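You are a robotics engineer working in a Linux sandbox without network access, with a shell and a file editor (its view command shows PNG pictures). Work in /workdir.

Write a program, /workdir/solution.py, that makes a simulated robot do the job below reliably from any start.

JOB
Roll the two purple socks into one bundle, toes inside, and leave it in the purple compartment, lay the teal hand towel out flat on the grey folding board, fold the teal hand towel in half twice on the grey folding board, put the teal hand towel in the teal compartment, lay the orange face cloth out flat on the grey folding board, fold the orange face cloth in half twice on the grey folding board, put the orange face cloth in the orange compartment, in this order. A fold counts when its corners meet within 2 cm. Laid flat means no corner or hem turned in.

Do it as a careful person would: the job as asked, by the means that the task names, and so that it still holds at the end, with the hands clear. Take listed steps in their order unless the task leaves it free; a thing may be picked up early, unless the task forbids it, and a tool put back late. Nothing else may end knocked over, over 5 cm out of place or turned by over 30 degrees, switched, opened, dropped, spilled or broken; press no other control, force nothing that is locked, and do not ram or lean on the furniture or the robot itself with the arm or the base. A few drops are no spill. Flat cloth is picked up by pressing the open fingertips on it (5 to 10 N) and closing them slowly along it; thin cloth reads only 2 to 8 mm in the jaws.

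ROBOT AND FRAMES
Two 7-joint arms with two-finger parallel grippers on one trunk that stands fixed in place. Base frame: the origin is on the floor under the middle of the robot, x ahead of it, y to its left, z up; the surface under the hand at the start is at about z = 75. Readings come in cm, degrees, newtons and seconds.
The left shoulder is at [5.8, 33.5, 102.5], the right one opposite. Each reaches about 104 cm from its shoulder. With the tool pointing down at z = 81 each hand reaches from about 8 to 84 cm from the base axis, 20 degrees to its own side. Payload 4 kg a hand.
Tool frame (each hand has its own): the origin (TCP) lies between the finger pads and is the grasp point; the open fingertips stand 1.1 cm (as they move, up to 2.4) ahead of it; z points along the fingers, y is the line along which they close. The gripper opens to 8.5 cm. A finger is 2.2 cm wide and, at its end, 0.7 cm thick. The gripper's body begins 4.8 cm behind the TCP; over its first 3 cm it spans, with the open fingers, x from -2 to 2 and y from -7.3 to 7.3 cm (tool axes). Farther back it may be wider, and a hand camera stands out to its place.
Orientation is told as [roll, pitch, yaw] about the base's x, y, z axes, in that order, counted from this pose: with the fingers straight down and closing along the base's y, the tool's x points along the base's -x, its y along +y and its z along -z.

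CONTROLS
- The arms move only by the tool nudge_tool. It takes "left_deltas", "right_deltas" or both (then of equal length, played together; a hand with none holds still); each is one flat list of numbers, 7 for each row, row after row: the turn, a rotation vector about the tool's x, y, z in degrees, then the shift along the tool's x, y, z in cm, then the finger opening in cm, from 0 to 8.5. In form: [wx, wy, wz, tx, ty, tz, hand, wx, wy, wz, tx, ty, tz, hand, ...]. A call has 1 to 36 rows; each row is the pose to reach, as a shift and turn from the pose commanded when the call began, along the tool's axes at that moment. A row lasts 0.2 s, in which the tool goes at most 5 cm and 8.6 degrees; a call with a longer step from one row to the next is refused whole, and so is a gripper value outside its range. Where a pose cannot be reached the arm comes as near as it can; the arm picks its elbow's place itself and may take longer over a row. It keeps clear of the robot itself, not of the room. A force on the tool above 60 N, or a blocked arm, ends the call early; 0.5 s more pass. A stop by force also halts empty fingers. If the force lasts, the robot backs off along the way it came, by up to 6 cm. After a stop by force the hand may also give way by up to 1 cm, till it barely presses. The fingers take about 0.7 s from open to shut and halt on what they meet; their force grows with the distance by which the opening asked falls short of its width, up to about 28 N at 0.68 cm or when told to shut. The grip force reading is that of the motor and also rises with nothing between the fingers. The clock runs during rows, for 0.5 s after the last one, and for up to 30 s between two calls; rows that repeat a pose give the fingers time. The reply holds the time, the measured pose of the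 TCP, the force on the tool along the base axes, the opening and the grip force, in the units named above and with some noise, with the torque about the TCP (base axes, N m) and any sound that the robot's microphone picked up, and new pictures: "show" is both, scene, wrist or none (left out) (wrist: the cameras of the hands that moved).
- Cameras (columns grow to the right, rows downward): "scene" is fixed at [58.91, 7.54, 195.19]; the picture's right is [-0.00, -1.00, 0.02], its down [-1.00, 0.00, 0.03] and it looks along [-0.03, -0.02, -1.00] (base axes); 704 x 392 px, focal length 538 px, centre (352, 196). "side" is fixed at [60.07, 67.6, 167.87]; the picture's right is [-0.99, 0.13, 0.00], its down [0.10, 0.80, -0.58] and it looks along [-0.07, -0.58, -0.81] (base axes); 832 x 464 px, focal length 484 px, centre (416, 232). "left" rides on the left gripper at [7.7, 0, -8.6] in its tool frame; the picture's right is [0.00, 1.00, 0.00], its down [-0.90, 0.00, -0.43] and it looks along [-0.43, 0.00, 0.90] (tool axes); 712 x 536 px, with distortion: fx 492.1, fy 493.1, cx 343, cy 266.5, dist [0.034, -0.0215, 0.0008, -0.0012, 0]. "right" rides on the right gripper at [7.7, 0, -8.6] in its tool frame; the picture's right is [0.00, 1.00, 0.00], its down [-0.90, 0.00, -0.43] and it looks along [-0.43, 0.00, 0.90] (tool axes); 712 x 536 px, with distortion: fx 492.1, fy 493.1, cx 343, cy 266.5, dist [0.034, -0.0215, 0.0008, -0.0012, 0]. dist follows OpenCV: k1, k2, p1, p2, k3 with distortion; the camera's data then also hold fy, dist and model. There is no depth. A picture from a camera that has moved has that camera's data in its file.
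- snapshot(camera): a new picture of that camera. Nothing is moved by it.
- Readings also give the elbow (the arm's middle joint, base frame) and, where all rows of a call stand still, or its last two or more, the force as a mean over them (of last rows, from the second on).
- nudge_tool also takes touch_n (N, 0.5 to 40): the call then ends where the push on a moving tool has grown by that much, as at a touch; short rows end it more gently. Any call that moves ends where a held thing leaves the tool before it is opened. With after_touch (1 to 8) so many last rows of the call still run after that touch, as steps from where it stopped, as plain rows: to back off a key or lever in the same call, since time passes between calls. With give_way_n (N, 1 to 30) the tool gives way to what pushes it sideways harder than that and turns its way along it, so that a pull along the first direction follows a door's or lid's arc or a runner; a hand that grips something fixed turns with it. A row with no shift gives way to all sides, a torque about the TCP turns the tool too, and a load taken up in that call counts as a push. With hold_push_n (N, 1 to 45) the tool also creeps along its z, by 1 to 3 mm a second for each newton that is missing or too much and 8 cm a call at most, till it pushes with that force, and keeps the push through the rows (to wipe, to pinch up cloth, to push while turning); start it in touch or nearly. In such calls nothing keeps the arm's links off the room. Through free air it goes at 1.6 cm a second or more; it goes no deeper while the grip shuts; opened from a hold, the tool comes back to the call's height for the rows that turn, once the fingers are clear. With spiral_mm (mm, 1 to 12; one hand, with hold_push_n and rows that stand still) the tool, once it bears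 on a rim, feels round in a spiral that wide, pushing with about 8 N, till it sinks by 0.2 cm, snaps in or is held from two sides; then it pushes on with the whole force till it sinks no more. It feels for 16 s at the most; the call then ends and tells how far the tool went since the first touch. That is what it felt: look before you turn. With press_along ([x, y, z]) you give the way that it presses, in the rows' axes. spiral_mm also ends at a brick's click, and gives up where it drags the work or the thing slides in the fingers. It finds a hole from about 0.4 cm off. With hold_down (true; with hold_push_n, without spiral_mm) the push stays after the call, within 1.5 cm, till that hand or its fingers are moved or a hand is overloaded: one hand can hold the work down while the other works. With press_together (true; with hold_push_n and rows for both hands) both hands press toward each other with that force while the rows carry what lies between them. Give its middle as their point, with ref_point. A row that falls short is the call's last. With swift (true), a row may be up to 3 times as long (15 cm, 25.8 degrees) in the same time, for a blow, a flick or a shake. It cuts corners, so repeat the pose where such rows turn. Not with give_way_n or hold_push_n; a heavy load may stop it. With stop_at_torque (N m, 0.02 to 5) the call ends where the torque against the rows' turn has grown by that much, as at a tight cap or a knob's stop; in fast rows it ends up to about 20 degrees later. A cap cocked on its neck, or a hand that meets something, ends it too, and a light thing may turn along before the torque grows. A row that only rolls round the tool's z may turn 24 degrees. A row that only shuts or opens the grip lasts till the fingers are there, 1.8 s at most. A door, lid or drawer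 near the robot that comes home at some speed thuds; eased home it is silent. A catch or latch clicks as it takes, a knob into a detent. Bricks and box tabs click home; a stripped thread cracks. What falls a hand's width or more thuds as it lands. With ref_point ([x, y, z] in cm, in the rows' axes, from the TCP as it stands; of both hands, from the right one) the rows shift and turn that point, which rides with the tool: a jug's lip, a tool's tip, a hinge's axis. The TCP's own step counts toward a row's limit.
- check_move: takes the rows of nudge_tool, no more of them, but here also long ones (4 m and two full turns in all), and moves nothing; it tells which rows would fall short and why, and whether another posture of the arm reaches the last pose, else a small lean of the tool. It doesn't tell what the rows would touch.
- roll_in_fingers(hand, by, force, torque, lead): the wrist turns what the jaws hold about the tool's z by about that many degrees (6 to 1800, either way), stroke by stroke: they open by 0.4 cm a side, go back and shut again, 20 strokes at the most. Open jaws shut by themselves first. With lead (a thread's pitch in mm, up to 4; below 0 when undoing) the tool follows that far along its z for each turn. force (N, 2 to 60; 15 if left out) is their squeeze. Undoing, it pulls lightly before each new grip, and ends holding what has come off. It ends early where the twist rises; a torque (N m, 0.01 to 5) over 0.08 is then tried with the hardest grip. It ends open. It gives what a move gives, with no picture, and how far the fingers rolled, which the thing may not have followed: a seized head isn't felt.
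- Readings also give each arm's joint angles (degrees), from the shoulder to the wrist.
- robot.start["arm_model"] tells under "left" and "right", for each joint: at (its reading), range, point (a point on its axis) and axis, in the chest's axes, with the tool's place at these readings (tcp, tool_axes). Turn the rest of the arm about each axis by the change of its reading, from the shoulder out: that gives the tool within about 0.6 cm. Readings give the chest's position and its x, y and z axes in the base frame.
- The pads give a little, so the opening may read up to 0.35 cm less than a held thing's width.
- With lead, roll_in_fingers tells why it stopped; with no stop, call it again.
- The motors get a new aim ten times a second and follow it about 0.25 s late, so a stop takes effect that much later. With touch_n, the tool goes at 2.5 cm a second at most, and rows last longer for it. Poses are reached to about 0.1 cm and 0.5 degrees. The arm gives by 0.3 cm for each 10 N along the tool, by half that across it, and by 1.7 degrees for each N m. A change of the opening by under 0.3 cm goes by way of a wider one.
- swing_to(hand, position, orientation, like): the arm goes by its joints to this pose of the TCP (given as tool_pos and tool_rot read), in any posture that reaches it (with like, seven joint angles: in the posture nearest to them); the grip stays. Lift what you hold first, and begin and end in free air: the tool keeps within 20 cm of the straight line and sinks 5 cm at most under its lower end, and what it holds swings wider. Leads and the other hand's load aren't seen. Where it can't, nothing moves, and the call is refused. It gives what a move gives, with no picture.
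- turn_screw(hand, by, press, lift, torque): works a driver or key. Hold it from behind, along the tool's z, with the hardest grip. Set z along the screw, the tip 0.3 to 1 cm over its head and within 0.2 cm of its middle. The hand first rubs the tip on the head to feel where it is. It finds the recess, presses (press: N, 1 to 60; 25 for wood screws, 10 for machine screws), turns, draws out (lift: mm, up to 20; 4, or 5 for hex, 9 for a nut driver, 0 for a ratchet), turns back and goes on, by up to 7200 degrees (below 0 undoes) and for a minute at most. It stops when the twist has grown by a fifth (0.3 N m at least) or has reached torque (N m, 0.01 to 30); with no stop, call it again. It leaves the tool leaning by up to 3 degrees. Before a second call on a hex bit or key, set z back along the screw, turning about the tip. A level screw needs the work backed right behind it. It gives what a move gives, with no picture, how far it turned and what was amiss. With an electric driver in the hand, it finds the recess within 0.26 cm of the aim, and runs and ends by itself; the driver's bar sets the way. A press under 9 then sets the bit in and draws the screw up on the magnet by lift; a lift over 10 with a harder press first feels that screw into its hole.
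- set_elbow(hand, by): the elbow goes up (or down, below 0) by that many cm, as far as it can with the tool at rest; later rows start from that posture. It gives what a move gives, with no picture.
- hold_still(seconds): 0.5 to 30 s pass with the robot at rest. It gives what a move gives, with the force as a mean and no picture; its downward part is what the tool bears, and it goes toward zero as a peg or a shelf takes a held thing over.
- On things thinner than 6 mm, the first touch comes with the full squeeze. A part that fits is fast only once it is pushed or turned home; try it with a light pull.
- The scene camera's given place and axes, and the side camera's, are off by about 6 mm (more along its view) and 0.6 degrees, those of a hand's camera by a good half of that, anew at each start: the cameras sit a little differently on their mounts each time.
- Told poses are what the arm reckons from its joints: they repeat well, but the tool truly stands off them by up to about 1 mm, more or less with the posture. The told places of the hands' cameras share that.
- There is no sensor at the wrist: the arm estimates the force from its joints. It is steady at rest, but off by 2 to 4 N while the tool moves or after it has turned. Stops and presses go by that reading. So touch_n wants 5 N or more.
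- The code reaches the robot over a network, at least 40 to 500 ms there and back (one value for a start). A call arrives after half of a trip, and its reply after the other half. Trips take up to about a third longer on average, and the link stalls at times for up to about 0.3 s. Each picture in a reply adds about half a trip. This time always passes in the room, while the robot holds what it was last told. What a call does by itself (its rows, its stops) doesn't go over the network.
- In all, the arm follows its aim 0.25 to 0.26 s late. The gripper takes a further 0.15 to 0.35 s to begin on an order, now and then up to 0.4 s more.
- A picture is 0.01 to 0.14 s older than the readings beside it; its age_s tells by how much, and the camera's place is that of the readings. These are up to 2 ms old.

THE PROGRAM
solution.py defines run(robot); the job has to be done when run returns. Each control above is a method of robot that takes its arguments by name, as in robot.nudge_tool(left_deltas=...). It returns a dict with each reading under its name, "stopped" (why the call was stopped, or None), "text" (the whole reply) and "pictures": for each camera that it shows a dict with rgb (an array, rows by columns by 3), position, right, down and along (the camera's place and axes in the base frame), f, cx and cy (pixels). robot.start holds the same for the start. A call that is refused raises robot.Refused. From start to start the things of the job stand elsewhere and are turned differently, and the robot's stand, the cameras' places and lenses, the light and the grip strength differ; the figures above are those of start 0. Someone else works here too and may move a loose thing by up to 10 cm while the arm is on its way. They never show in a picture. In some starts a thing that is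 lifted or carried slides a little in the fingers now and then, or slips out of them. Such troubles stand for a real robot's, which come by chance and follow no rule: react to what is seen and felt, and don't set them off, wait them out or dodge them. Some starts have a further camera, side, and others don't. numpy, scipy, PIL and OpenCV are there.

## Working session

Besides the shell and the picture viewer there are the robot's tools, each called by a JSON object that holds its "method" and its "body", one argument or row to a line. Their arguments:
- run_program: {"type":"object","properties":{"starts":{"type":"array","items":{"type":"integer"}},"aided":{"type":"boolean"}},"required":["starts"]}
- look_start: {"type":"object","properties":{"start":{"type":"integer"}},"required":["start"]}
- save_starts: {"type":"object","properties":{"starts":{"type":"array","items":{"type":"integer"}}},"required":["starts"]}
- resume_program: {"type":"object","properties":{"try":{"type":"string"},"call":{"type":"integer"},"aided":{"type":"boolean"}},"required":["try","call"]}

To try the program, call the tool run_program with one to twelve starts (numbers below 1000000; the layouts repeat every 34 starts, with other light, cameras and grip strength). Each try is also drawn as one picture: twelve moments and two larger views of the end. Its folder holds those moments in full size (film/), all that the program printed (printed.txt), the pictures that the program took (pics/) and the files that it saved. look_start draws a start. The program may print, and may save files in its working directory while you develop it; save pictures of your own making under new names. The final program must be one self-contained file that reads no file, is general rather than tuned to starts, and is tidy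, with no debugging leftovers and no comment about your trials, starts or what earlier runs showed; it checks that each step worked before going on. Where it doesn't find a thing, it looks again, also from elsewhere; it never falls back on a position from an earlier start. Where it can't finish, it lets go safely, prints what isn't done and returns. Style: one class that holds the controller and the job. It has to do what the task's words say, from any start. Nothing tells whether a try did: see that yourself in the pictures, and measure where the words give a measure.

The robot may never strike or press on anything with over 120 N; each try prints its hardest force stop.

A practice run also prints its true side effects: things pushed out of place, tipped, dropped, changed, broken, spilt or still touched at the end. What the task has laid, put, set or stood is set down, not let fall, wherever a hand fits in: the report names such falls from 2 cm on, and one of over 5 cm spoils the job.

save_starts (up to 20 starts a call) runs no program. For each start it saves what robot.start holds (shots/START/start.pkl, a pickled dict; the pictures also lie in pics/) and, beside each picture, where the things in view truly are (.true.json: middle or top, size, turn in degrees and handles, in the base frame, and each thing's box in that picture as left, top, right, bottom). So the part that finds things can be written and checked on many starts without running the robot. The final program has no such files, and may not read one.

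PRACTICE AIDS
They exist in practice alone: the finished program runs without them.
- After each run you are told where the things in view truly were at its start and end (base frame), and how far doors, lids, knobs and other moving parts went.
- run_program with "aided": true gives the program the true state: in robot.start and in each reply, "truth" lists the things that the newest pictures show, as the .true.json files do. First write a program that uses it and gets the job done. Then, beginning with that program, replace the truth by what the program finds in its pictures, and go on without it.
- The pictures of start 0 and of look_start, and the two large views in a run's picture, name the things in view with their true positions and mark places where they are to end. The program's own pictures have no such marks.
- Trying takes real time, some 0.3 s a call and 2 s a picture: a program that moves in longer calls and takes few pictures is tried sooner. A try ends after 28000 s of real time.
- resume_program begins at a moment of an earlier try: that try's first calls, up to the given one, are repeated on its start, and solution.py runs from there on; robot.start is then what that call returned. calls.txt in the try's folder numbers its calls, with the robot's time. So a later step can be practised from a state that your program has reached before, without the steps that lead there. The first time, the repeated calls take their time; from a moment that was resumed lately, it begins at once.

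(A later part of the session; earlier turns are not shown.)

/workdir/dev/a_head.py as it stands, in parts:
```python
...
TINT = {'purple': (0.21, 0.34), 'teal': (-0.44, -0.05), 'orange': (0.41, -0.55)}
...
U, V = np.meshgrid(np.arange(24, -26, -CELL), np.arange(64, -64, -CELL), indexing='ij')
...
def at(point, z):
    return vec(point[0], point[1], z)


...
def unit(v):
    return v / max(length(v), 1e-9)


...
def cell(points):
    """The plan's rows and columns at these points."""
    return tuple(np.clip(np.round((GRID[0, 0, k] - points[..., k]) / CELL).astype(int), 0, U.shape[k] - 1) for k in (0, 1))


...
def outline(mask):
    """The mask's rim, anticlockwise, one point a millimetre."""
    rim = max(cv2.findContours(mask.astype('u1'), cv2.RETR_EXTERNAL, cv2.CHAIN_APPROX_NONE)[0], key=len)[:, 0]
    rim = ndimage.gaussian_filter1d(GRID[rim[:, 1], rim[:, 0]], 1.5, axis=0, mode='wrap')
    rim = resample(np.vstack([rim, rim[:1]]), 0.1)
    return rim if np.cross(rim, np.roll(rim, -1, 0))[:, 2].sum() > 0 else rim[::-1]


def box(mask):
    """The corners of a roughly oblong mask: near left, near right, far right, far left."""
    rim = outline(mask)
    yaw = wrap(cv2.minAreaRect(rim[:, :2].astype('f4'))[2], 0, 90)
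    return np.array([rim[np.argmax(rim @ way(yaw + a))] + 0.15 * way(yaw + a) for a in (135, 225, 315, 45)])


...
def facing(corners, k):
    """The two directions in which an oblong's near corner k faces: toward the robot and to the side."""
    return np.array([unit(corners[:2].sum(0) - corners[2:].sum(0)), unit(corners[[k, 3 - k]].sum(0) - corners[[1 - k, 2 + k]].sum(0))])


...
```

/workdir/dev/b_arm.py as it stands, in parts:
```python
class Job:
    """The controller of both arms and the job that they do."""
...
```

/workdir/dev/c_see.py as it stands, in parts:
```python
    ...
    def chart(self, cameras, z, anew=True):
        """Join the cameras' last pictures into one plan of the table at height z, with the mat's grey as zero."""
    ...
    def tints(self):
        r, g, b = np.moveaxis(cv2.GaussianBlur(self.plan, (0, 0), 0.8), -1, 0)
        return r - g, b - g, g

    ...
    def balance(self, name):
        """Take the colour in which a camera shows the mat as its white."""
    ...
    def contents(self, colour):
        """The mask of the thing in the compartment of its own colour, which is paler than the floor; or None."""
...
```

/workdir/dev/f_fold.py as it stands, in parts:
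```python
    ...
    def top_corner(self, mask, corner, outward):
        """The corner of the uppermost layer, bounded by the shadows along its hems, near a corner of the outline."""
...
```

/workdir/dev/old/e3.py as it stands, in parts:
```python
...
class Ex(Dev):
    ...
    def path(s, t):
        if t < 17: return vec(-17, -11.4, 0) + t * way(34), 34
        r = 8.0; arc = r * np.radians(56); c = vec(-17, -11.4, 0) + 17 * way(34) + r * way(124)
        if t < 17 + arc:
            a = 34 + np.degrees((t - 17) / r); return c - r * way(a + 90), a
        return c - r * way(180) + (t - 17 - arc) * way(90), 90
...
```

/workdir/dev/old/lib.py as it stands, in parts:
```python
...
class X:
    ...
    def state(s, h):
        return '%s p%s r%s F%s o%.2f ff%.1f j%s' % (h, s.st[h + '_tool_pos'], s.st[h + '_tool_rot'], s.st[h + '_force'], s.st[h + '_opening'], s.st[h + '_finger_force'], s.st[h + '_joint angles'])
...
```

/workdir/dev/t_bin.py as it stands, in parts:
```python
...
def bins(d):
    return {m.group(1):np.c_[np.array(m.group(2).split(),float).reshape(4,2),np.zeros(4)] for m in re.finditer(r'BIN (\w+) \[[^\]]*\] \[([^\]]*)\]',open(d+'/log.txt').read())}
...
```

```bash
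cd /workdir; cat > dev/ends41.py <<'E'
import numpy as np
D={204:([[72.0,-49.9,76.9],[70.0,-47.9,77.8],[70.3,-47.8,75.9],[71.8,-48.7,76.4]],[[52.1,-33.9,76.2],[52.6,-34.6,76.2],[52.5,-33.2,78.1],[53.0,-33.2,75.9]]),
206:([[65.8,-47.6,76.3],[65.8,-46.7,75.9],[65.4,-45.4,78.2],[65.5,-47.1,77.2]],[[47.4,-33.9,77.7],[47.4,-35.2,76.6],[47.9,-34.9,76.2],[47.6,-33.9,75.9]]),
207:([[60.3,-52.7,78.3],[61.7,-53.8,77.8],[62.2,-54.3,76.6],[62.4,-53.0,75.9]],[[43.2,-39.6,77.1],[43.5,-40.5,76.8],[43.8,-39.7,75.9],[43.0,-38.9,77.8]]),
209:([[70.4,-53.6,78.2],[70.5,-54.6,77.1],[70.3,-54.5,76.5],[70.3,-53.9,75.9]],[[53.9,-40.0,76.5],[53.2,-38.9,76.3],[53.2,-38.6,78.3],[53.4,-39.9,76.9]]),
210:([[56.3,-52.1,75.9],[55.4,-52.9,76.2],[56.0,-53.4,76.6],[54.0,-51.9,77.5]],[[37.6,-37.4,76.0],[37.2,-37.9,77.9],[38.2,-39.5,76.5],[38.6,-39.3,76.0]]),
211:([[65.0,-43.7,76.9],[64.2,-41.7,77.9],[64.7,-41.9,75.9],[64.9,-42.8,76.4]],[[47.5,-28.3,77.8],[47.9,-29.0,76.1],[48.0,-29.6,76.5],[48.7,-29.9,77.0]]),
212:([[60.5,-52.4,76.3],[60.3,-52.9,77.3],[60.7,-53.0,77.7],[60.5,-52.0,79.1]],[[42.4,-39.9,76.4],[42.8,-39.9,76.9],[43.2,-38.3,78.3],[43.3,-39.4,75.9]]),
213:([[56.0,-48.5,76.9],[55.8,-47.6,78.0],[56.9,-47.1,75.9],[56.6,-48.0,76.4]],[[39.2,-35.1,75.9],[40.7,-33.1,75.9],[39.0,-33.4,77.6],[40.1,-34.6,76.6]]),
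214:([[63.8,-47.4,78.2],[65.2,-49.2,77.2],[65.3,-49.2,76.5],[64.9,-48.2,76.0]],[[48.0,-35.2,77.1],[47.7,-33.9,77.6],[48.0,-34.6,75.9],[47.6,-35.1,76.6]]),
215:([[69.4,-47.0,77.9],[69.6,-47.7,76.1],[71.1,-48.6,76.0],[70.3,-47.4,75.9]],[[53.2,-35.1,75.9],[54.7,-34.0,75.9],[53.0,-33.1,77.5],[52.6,-34.4,76.0]])}
np.set_printoptions(precision=1,suppress=True,linewidth=200)
for j,n in enumerate(('teal','orange')):
  for k,v in D.items():
    c=np.array(v[j]); c=c[np.argsort(c[:,2])]
    print(n,k,'gap %.2f'%np.linalg.norm(c[:,None,:2]-c[:,:2],axis=-1).max(),'rel to top (toward robot, right):',(-(c[:3]-c[3])[:,:2]).tolist().__repr__()[:0],-(c[:3]-c[3])[:,0],-(c[:3]-c[3])[:,1],'z',c[:,2])
E
python3 dev/ends41.py; cd runs; for d in 041_start*; do echo $d $(stat -c %y $d/solution.py | cut -c12-19) $(stat -c %y $d/film.png | cut -c12-19) $(stat -c %y $d/calls.txt | cut -c12-19) $(ls $d/pics/*.png | wc -l) $(tail -1 $d/calls.txt); done; nproc
```

```text
teal 204 gap 2.83 rel to top (toward robot, right):  [-0.3 -1.8 -2. ] [-0.1  0.8  2. ] z [75.9 76.4 76.9 77.8]
teal 206 gap 2.24 rel to top (toward robot, right):  [-0.4 -0.4 -0.1] [1.3 2.2 1.7] z [75.9 76.3 77.2 78.2]
teal 207 gap 2.48 rel to top (toward robot, right):  [-2.1 -1.9 -1.4] [0.3 1.6 1.1] z [75.9 76.6 77.8 78.3]
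teal 209 gap 1.00 rel to top (toward robot, right):  [ 0.1  0.1 -0.1] [0.3 0.9 1. ] z [75.9 76.5 77.1 78.2]
teal 210 gap 2.50 rel to top (toward robot, right):  [-2.3 -1.4 -2. ] [0.2 1.  1.5] z [75.9 76.2 76.6 77.5]
teal 211 gap 2.15 rel to top (toward robot, right):  [-0.5 -0.7 -0.8] [0.2 1.1 2. ] z [75.9 76.4 76.9 77.9]
teal 212 gap 1.02 rel to top (toward robot, right):  [-0.   0.2 -0.2] [0.4 0.9 1. ] z [76.3 77.3 77.7 79.1]
teal 213 gap 1.66 rel to top (toward robot, right):  [-1.1 -0.8 -0.2] [-0.5  0.4  0.9] z [75.9 76.4 76.9 78. ]
teal 214 gap 2.34 rel to top (toward robot, right):  [-1.1 -1.5 -1.4] [0.8 1.8 1.8] z [76.  76.5 77.2 78.2]
teal 215 gap 2.33 rel to top (toward robot, right):  [-0.9 -1.7 -0.2] [0.4 1.6 0.7] z [75.9 76.  76.1 77.9]
orange 204 gap 1.46 rel to top (toward robot, right):  [-0.5  0.4 -0.1] [-0.   0.7  1.4] z [75.9 76.2 76.2 78.1]
orange 206 gap 1.32 rel to top (toward robot, right):  [-0.2 -0.5 -0. ] [-0.   1.   1.3] z [75.9 76.2 76.6 77.7]
orange 207 gap 1.68 rel to top (toward robot, right):  [-0.8 -0.5 -0.2] [0.8 1.6 0.7] z [75.9 76.8 77.1 77.8]
orange 209 gap 1.57 rel to top (toward robot, right):  [-0.  -0.7 -0.2] [0.3 1.4 1.3] z [76.3 76.5 76.9 78.3]
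orange 210 gap 2.18 rel to top (toward robot, right):  [-0.4 -1.4 -1. ] [-0.5  1.4  1.6] z [76.  76.  76.5 77.9]
orange 211 gap 2.00 rel to top (toward robot, right):  [-0.4 -0.5 -1.2] [0.7 1.3 1.6] z [76.1 76.5 77.  77.8]
orange 212 gap 1.79 rel to top (toward robot, right):  [-0.1  0.8  0.4] [1.1 1.6 1.6] z [75.9 76.4 76.9 78.3]
orange 213 gap 2.50 rel to top (toward robot, right):  [-0.2 -1.7 -1.1] [ 1.7 -0.3  1.2] z [75.9 75.9 76.6 77.6]
orange 214 gap 1.33 rel to top (toward robot, right):  [-0.3  0.1 -0.3] [0.7 1.2 1.3] z [75.9 76.6 77.1 77.6]
orange 215 gap 2.14 rel to top (toward robot, right):  [-0.2 -1.7  0.4] [2.  0.9 1.3] z [75.9 75.9 76.  77.5]
041_start204 23:46:00 00:00:00 00:00:00 291 593 1667.2 s nudge_tool
041_start205 23:45:58 00:00:00 00:00:00 269 626 2010.3 s nudge_tool
041_start206 23:45:08 00:00:00 00:00:00 288 542 1548.3 s nudge_tool
041_start207 23:45:53 00:00:00 00:00:00 140 251 775.1 s nudge_tool
041_start208 23:45:53 00:00:00 00:00:00 75 116 415.5 s nudge_tool
041_start209 23:45:57 00:00:00 00:00:00 307 659 2064.2 s nudge_tool
041_start210 23:45:11 00:00:00 00:00:00 343 697 1977.0 s nudge_tool
041_start211 23:45:11 00:00:00 00:00:00 280 555 1561.1 s nudge_tool
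041_start212 23:45:52 00:00:00 00:00:00 292 575 1770.3 s nudge_tool
041_start213 23:45:10 00:00:00 00:00:00 226 426 1419.1 s nudge_tool
041_start214 23:45:08 00:00:00 00:00:00 181 348 1098.8 s nudge_tool
041_start215 23:45:10 00:00:00 00:00:00 187 355 1102.1 s nudge_tool
2
```

View /workdir/runs/041_start205/film.png

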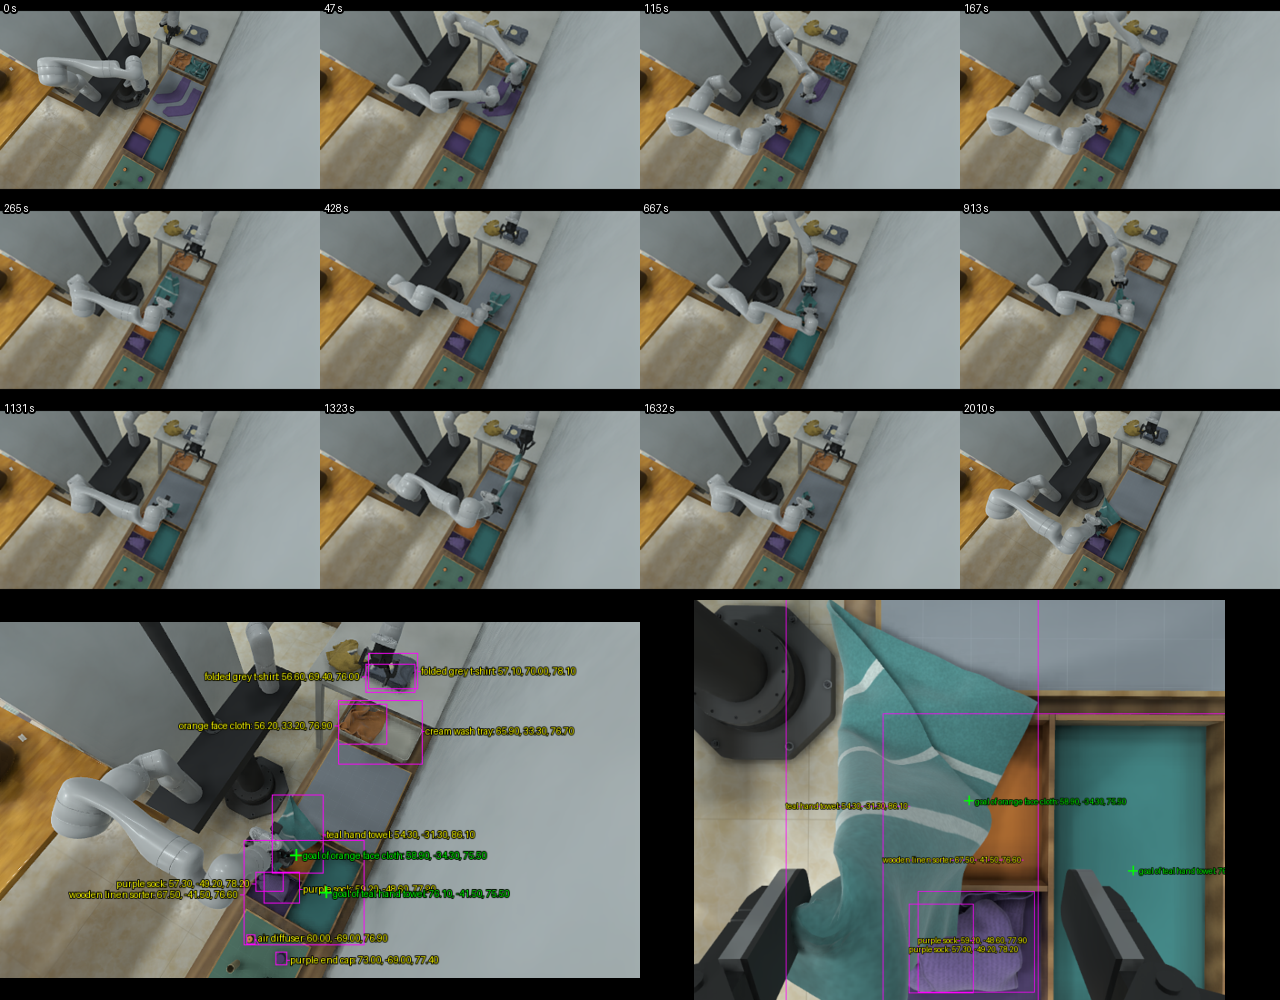

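```bash
cd /workdir/runs; ls -l --time-style=full-iso 041_start207/pics | sed -n '2,4p;$p'; ls -ld --time-style=full-iso 041_start*/ 041_start*/pics | awk '{print $7,$9}'; cat 041_start207/pics/$(ls 041_start207/pics | tail -2 | head -1); echo; ls 041_start207/film 041_start207/pics | grep -v json | tr '\n' ' '; cat ../dev/mont.py
```

```text
-rw-r--r-- 1 agent agent    270 1970-01-01 00:00:00.000000000 +0000 000_left.json
-rw-r--r-- 1 agent agent 549283 1970-01-01 00:00:00.000000000 +0000 000_left.png
-rw-r--r-- 1 agent agent    273 1970-01-01 00:00:00.000000000 +0000 000_right.json
-rw-r--r-- 1 agent agent 597205 1970-01-01 00:00:00.000000000 +0000 298_right.png
01:46:31.547215400 041_start204/
01:45:17.379763414 041_start204/pics
02:53:05.999036013 041_start205/
02:48:28.150878732 041_start205/pics
01:42:05.099227366 041_start206/
01:40:50.109523524 041_start206/pics
00:51:36.819363362 041_start207/
00:50:47.466354155 041_start207/pics
00:26:00.963432336 041_start208/
00:25:09.362785278 041_start208/pics
02:10:42.987150217 041_start209/
02:09:09.329865168 041_start209/pics
02:10:35.575150550 041_start210/
02:09:06.587592609 041_start210/pics
01:43:46.543222810 041_start211/
01:42:29.475939444 041_start211/pics
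01:54:38.099193549 041_start212/
01:53:08.458198596 041_start212/pics
01:28:43.435263367 041_start213/
01:27:27.251406718 041_start213/pics
01:19:37.275287895 041_start214/
01:18:39.113358930 041_start214/pics
01:17:15.471294263 041_start215/
01:16:13.602687404 041_start215/pics
{"position": [47.41, -36.13, 116.25], "right": [1.0, 0.0041, 0.0013], "down": [0.0041, -1.0, -0.0057], "along": [0.0013, 0.0057, -1.0], "f": 492.1, "cx": 343.0, "cy": 266.5, "fy": 493.1, "dist": [0.034, -0.0215, 0.0008, -0.0012, 0], "model": "radial", "age_s": 0.035}
041_start207/film: 00_0s.png 01_23s.png 02_55s.png 03_87s.png 04_123s.png 05_177s.png 06_231s.png 07_327s.png 08_410s.png 09_514s.png 10_706s.png 11_775s.png  041_start207/pics: 000_left.png 000_right.png 000_scene.png 000_side.png 006_left.png 006_right.png 008_left.png 008_right.png 016_left.png 016_right.png 017_left.png 017_right.png 021_left.png 021_right.png 023_scene.png 024_left.png 024_right.png 025_left.png 025_right.png 027_left.png 027_right.png 028_left.png 028_right.png 036_left.png 036_right.png 037_left.png 037_right.png 045_left.png 045_right.png 053_left.png 053_right.png 061_left.png 061_right.png 069_left.png 069_right.png 077_left.png 077_right.png 085_left.png 085_right.png 092_left.png 092_right.png 093_left.png 093_right.png 097_left.png 097_right.png 098_left.png 098_right.png 106_left.png 106_right.png 107_left.png 107_right.png 108_left.png 108_right.png 110_left.png 110_right.png 120_left.png 120_right.png 121_left.png 121_right.png 130_left.png 130_right.png 131_left.png 131_right.png 141_left.png 141_right.png 142_left.png 142_right.png 151_left.png 151_right.png 153_left.png 153_right.png 162_left.png 162_right.png 163_left.png 163_right.png 172_left.png 172_right.png 173_left.png 173_right.png 181_left.png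 181_right.png 184_left.png 184_right.png 186_left.png 194_left.png 194_right.png 198_left.png 198_right.png 201_left.png 201_right.png 202_left.png 202_right.png 203_left.png 203_right.png 204_right.png 212_left.png 212_right.png 215_left.png 215_right.png 216_left.png 216_right.png 218_left.png 218_right.png 219_left.png 219_right.png 227_left.png 227_right.png 228_left.png 228_right.png 236_left.png 236_right.png 238_left.png 238_right.png 246_left.png 246_right.png 247_left.png 247_right.png 256_left.png 256_right.png 257_left.png 257_right.png 265_left.png 265_right.png 267_left.png 270_left.png 278_left.png 278_right.png 281_left.png 281_right.png 284_left.png 284_right.png 287_left.png 287_right.png 288_left.png 288_right.png 289_left.png 289_right.png 291_right.png 298_left.png 298_right.png import sys,cv2,numpy as np,glob,os
def mont(files,out,cols=3,w=470):
    ims=[]
    for f in files:
        im=cv2.imread(f); h=int(w*0.753)
        s=min(w/im.shape[1],h/im.shape[0]); r=cv2.resize(im,None,fx=s,fy=s,interpolation=cv2.INTER_AREA)
        c=np.zeros((h,w,3),np.uint8); c[:r.shape[0],:r.shape[1]]=r[:h,:w]
        cv2.putText(c,os.path.basename(f)[:-4],(4,16),0,0.55,(0,255,255),2); ims.append(c)
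    while len(ims)%cols: ims.append(ims[0]*0)
    cv2.imwrite(out,np.vstack([np.hstack(ims[i:i+cols]) for i in range(0,len(ims),cols)]),[cv2.IMWRITE_JPEG_QUALITY,90])
if __name__=='__main__':
    cols=int(sys.argv[1]); w=int(sys.argv[2])
    mont(sys.argv[3:],'/workdir/pics/m.jpg',cols,w)
```

View /workdir/runs/041_start207/film.png

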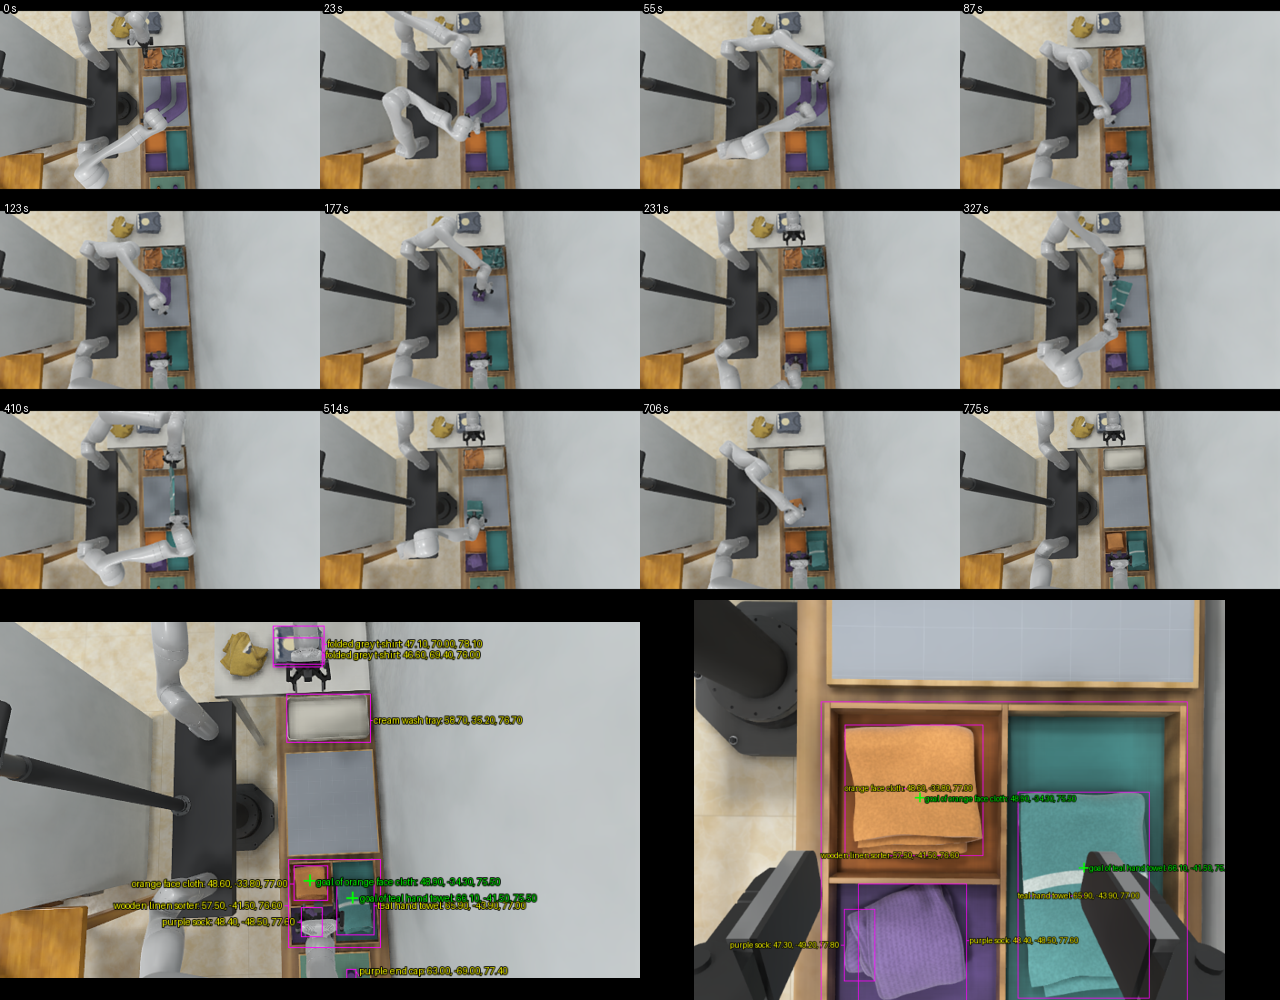

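```bash
cd /workdir/dev; cat > off41.py <<'E'
import sys,json,glob,os,io,contextlib; sys.path.insert(0,'/workdir')
import numpy as np, cv2, solution as S
with contextlib.redirect_stdout(io.StringIO()): from ends41 import D
BOARD={204:(68.5,3.8),205:(68.5,-1.2),206:(63.5,3.8),207:(58.5,-1.2),209:(68.5,-1.2),210:(53.5,-1.2),211:(63.5,8.8),212:(58.5,-1.2),213:(53.5,3.8),214:(63.5,3.8),215:(68.5,3.8)}
def rect(u,v,a,b): return np.array([(u-a/2,v+b/2,0),(u-a/2,v-b/2,0),(u+a/2,v-b/2,0),(u+a/2,v+b/2,0)])
class Run:
    def __init__(s,n):
        s.n=n; s.d=f'/workdir/runs/041_start{n}'
        class R: start={}
        s.s=j=S.Job(R); j.origin=np.array([*BOARD[n],76.2]); j.bins={'teal':rect(7.6,-40.3,16.6,30.8),'orange':rect(-9.6,-33.1,16.6,16.3),'purple':rect(-9.6,-48.8,16.6,13.9)}
        s.meta={os.path.basename(f)[:-5]:json.load(open(f)) for f in sorted(glob.glob(s.d+'/pics/*.json'))}
        k=sorted(m for m in s.meta if m.endswith('left'))[2][:3]
        for h in S.HANDS: s.load(k+'_'+h); j.balance(h)
    def load(s,m):
        p=dict(s.meta[m]); p['rgb']=cv2.imread(f'{s.d}/pics/{m}.png')[:,:,::-1]; s.s.state['pictures']={m[4:]:p}; return m[4:]
    def aim(s,m):
        p=s.meta[m]; o=np.array(p['position'])-s.s.origin; a=np.array(p['along']); return o-a*o[2]/a[2],o[2]
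    def views(s,colour):
        b=s.s.bins[colour]; t=np.array([b.mean(0)[0]-1.5,b[1][1]+6,0]); return [m for m in s.meta if m.endswith('right') and np.linalg.norm(s.aim(m)[0]-t)<1.5]
    def crop(s,m,z,c,ru,rv,zoom=2,marks=()):
        s.s.chart([s.load(m)],z); im=(np.clip(np.exp(s.s.plan)*150,1,255)*s.s.seen[...,None]).astype('u1')[:,:,::-1]
        i,j=S.cell(np.array(c)); im=cv2.copyMakeBorder(im,200,200,200,200,0)[i+200-int(ru*10):i+200+int(ru*10),j+200-int(rv*10):j+200+int(rv*10)]
        im=cv2.resize(im,None,fx=zoom,fy=zoom,interpolation=cv2.INTER_CUBIC)
        for p,col in marks: cv2.circle(im,(int((c[1]+rv-p[1])*10*zoom),int((c[0]+ru-p[0])*10*zoom)),3,col,-1)
        cv2.putText(im,f'{s.n} {m}',(3,14),0,.5,(0,255,255),1); return im
    def true(s,colour):
        c=np.array(D[s.n][colour=='orange'])-s.s.origin; return c[np.argsort(c[:,2])]
COL=[(255,0,0),(0,255,0),(0,255,255),(0,0,255)]
def grid(ims,cols,out='/workdir/pics/m.jpg'):
    while len(ims)%cols: ims.append(ims[0]*0)
    cv2.imwrite(out,np.vstack([np.hstack(ims[i:i+cols]) for i in range(0,len(ims),cols)]),[cv2.IMWRITE_JPEG_QUALITY,92])
if __name__=='__main__':
    ims=[]
    for n in D:
        r=Run(n); T,O=r.views('teal'),r.views('orange'); print(n,[t[:3] for t in T],[t[:3] for t in O]); t=r.true('teal'); c=[t[:,0].mean()+2.5,t[:,1].mean()+2.5,0]
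        ims+=[r.crop(m,0.8,c,6,6,3,list(zip(t,COL))) for m in (T[-1],O[-1])]
    grid(ims,4)
E
python3 off41.py
```

```text
204 ['220', '233'] ['360', '369', '646', '655']
206 ['176', '200', '203', '207', '296', '309', '312', '315'] ['405', '415', '592', '601']
207 ['202', '212', '215'] ['288', '298']
209 ['160', '170', '174'] ['714', '723']
210 ['291', '304', '307'] ['749', '759']
211 ['165', '176'] ['433', '443', '605', '614']
212 ['540', '549'] ['628', '638']
213 ['243', '253'] ['470', '479', '482']
214 ['167', '178'] ['390', '400']
215 ['195', '208'] ['401', '410']
```

View /workdir/pics/m.jpg

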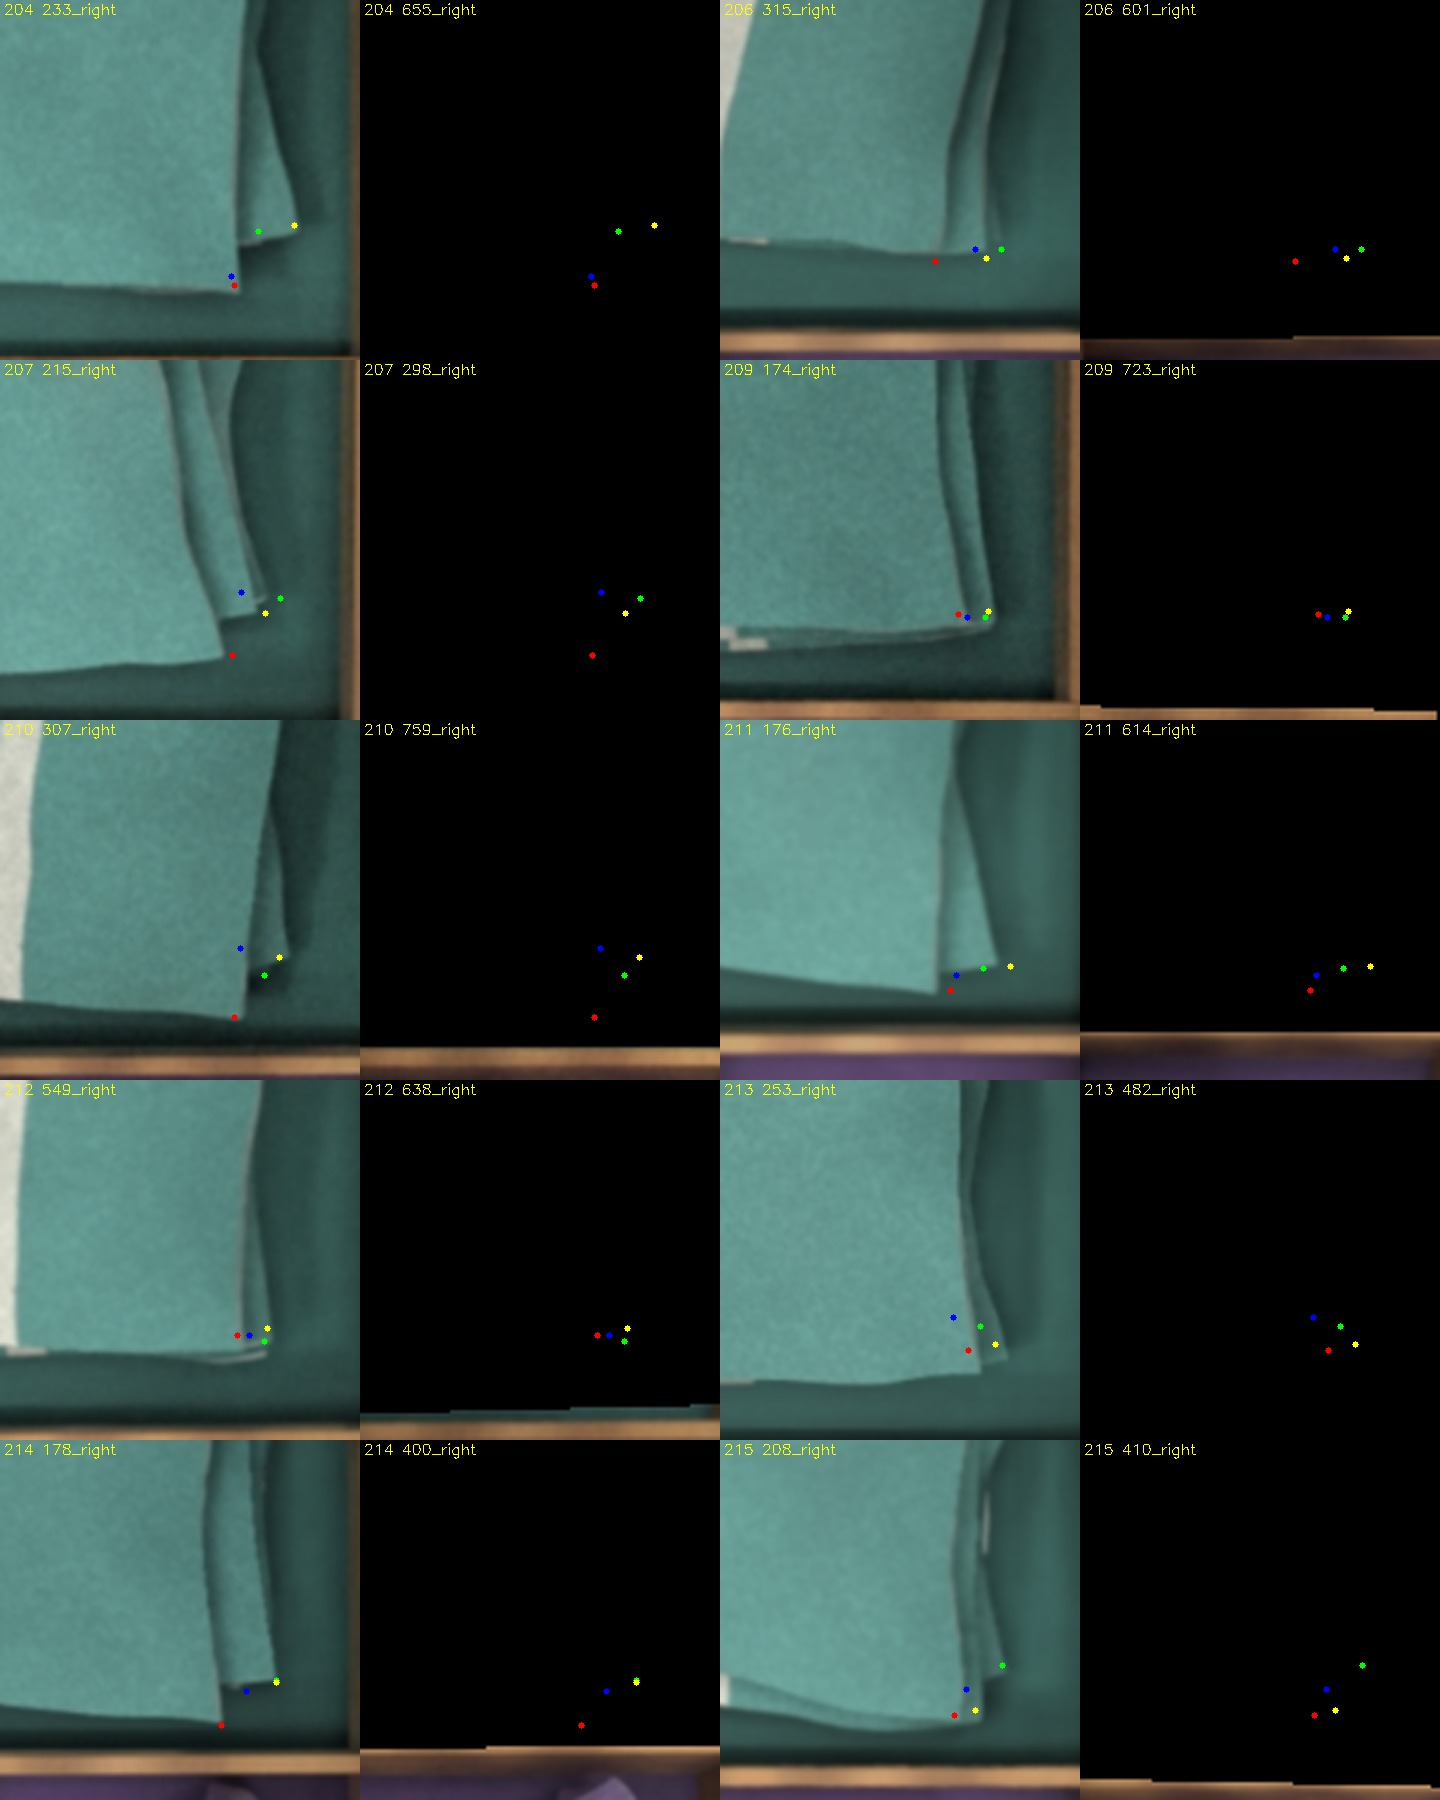

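```bash
cd /workdir/dev; cat > v41.py <<'E'
from off41 import *
import pickle
ims=[]; data=[]
for colour in ('teal','orange'):
  for n in D:
    r=Run(n); m=r.views(colour)[-1]; t=r.true(colour); c=[t[:,0].mean()+2.5,t[:,1].mean()+2.5,0]; j=r.s
    j.chart([r.load(m)],S.FLOOR+1.5); mask=j.contents(colour)
    data.append(dict(name=f'{n}{colour[0]}',colour=colour,plan=j.plan.astype('f2')[:,860:],crease=j.crease.astype('f2')[:,860:],seen=j.seen[:,860:],true=t,bins=j.bins))
    im=r.crop(m,0.8,c,6,6,2.5,list(zip(t,COL))); P=lambda p:(int((c[1]+6-p[1])*25),int((c[0]+6-p[0])*25))
    if mask is not None:
        for p in S.outline(mask)[::3]: cv2.circle(im,P(p),0,(255,255,255),-1)
        o=S.facing(S.box(mask),1); dg=S.unit(o.sum(0)); rim=S.outline(mask); k=j.top_corner(mask,rim[np.argmax(rim@dg)],dg); cv2.drawMarker(im,P(k),(255,0,255),0,12,1)
    ims.append(im)
grid(ims,5); pickle.dump(data,open('d41.pkl','wb'))
E
python3 v41.py
```

```text
(no output)
```

View /workdir/pics/m.jpg

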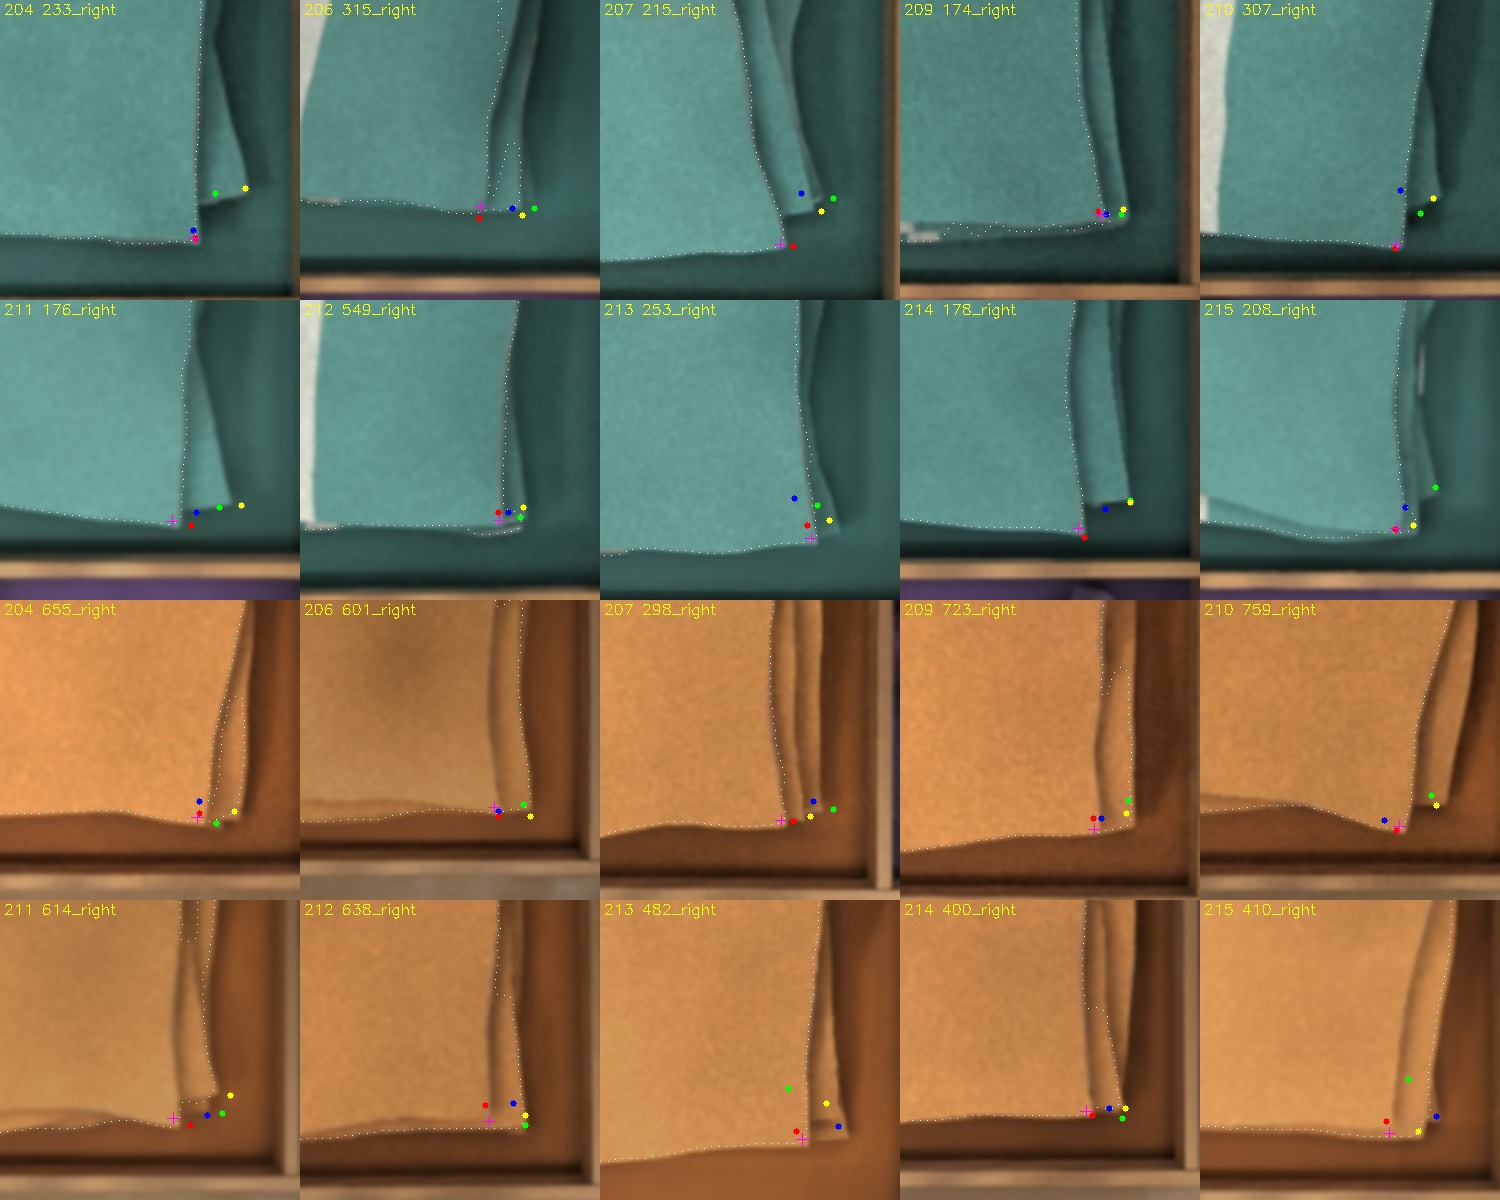

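```bash
cd /workdir/dev; cat > ds42.py <<'E'
from off41 import *
import pickle
data=[]
for n in D:
  r=Run(n); j=r.s
  for colour in ('teal','orange'):
    Vw=r.views(colour); empty=Vw[0]
    j.chart([r.load(empty)],S.FLOOR+1.5); e=j.plan.astype('f2')[:,740:]
    j.chart([r.load(Vw[-1])],S.FLOOR+1.5)
    data.append(dict(name=f'{n}{colour[0]}',colour=colour,col=740,stowed=True,empty=e,plan=j.plan.astype('f2')[:,740:],crease=j.crease.astype('f2')[:,740:],seen=j.seen[:,740:],true=r.true(colour),bins=j.bins,est=None,prev=None))
for d in sorted(glob.glob('../runs/040_start*')):
    R=[json.loads(l) for l in open(d+'/data.jsonl')]; empty=None; prev=None
    def plan(k):
        im=cv2.imread(glob.glob(d+'/d%03d_*at.png'%k)[0])[:,:,::-1].astype('f4'); return np.log((im+.5)/128).astype('f2'),im.max(-1)>0
    for i,x in enumerate(R):
        if x['tag']=='at':
            last=x
            if x['stage']=='stow' and R[i-1]['stage']!='stow': empty=x
        if x['tag']=='flat': prev=None
        if x['tag'] in('stowed','packet') and x['est'] and x['true']:
            p,seen=plan(last['k']); t=np.array(x['true'][0]['c'])[x['order']][[1,2,3,0]]; st=x['tag']=='stowed'
            data.append(dict(name=d[-3:]+x['what'][0]+str(x['k']),colour=x['what'],col=last['col'],stowed=st,empty=plan(empty['k'])[0] if st else None,plan=p,seen=seen,crease=(cv2.imread(d+'/c%03d.png'%last['k'],0)/100).astype('f2'),true=t,bins=j.bins,est=np.array(x['est']),prev=prev,stage=x['stage'],stow=x['P']['stow'],stroked=R[i-2]['tag']=='stroke'))
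            if st: assert empty['col']==last['col']
            prev=len(data)-1
pickle.dump(data,open('d42.pkl','wb')); print(len(data))
E
python3 ds42.py; cat > lib42.py <<'E'
import sys; sys.path.insert(0,'/workdir')
import pickle,numpy as np,cv2,solution as S
from scipy import ndimage
data=pickle.load(open('/workdir/dev/d42.pkl','rb'))
class R: start={}
COL=[(255,0,0),(0,255,0),(0,255,255),(0,0,255)]
def full(x,a,dt='f4'):
    o=np.zeros(S.U.shape+a.shape[2:],dt); o[:,x['col']:x['col']+540]=a; return o
def job(x,empty=False):
    j=S.Job(R); j.bins=x['bins']; j.plan=full(x,x['empty' if empty else 'plan']); j.crease=full(x,x['crease']); j.seen=full(x,x['seen'],bool); return j
def crop(x,im,r=5,z=2,off=1.5):
    t=x['true']; c=np.array([t[:,0].mean()+off,t[:,1].mean()+off,0]); i,j=S.cell(c)
    im=cv2.resize(np.ascontiguousarray(im[i-r*10:i+r*10,j-r*10:j+r*10]),None,fx=z,fy=z,interpolation=cv2.INTER_CUBIC)
    P=lambda p:(int((c[1]+r-p[1])*10*z),int((c[0]+r-p[0])*10*z))
    for p,col in zip(t,COL): cv2.circle(im,P(p),2,col,-1)
    cv2.putText(im,x['name'],(3,12),0,.4,(255,0,255),1); return im,P
def grid(ims,cols,out='/workdir/pics/m.jpg'):
    while len(ims)%cols: ims.append(ims[0]*0)
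    cv2.imwrite(out,np.vstack([np.hstack(ims[i:i+cols]) for i in range(0,len(ims),cols)]),[cv2.IMWRITE_JPEG_QUALITY,92])
def rgb(j): return np.clip(np.exp(j.plan)*150,1,255).astype('u1')[:,:,::-1]
E
cat > v42.py <<'E'
from lib42 import *
ims=[]
for x in [data[k] for k in (0,2,4,6,8,10,18,1,5,9,15,19)]:
    j,e=job(x),job(x,True); a,b=np.array(j.tints()),np.array(e.tints()); d=a-b; T=np.array(S.TINT[x['colour']]); dep=-(d[0]*T[0]+d[1]*T[1])/(T@T)
    g=lambda v,lo,hi:cv2.applyColorMap((np.clip((v-lo)/(hi-lo),0,1)*255).astype('u1'),cv2.COLORMAP_TURBO)
    ims+=[crop(x,k)[0] for k in (rgb(j),g(d[2],-.5,1.),g(dep,-.25,.5),g(d[2]+1.5*dep,-.5,1.5))]
grid(ims,8)
E
python3 v42.py
```

```text
146
```

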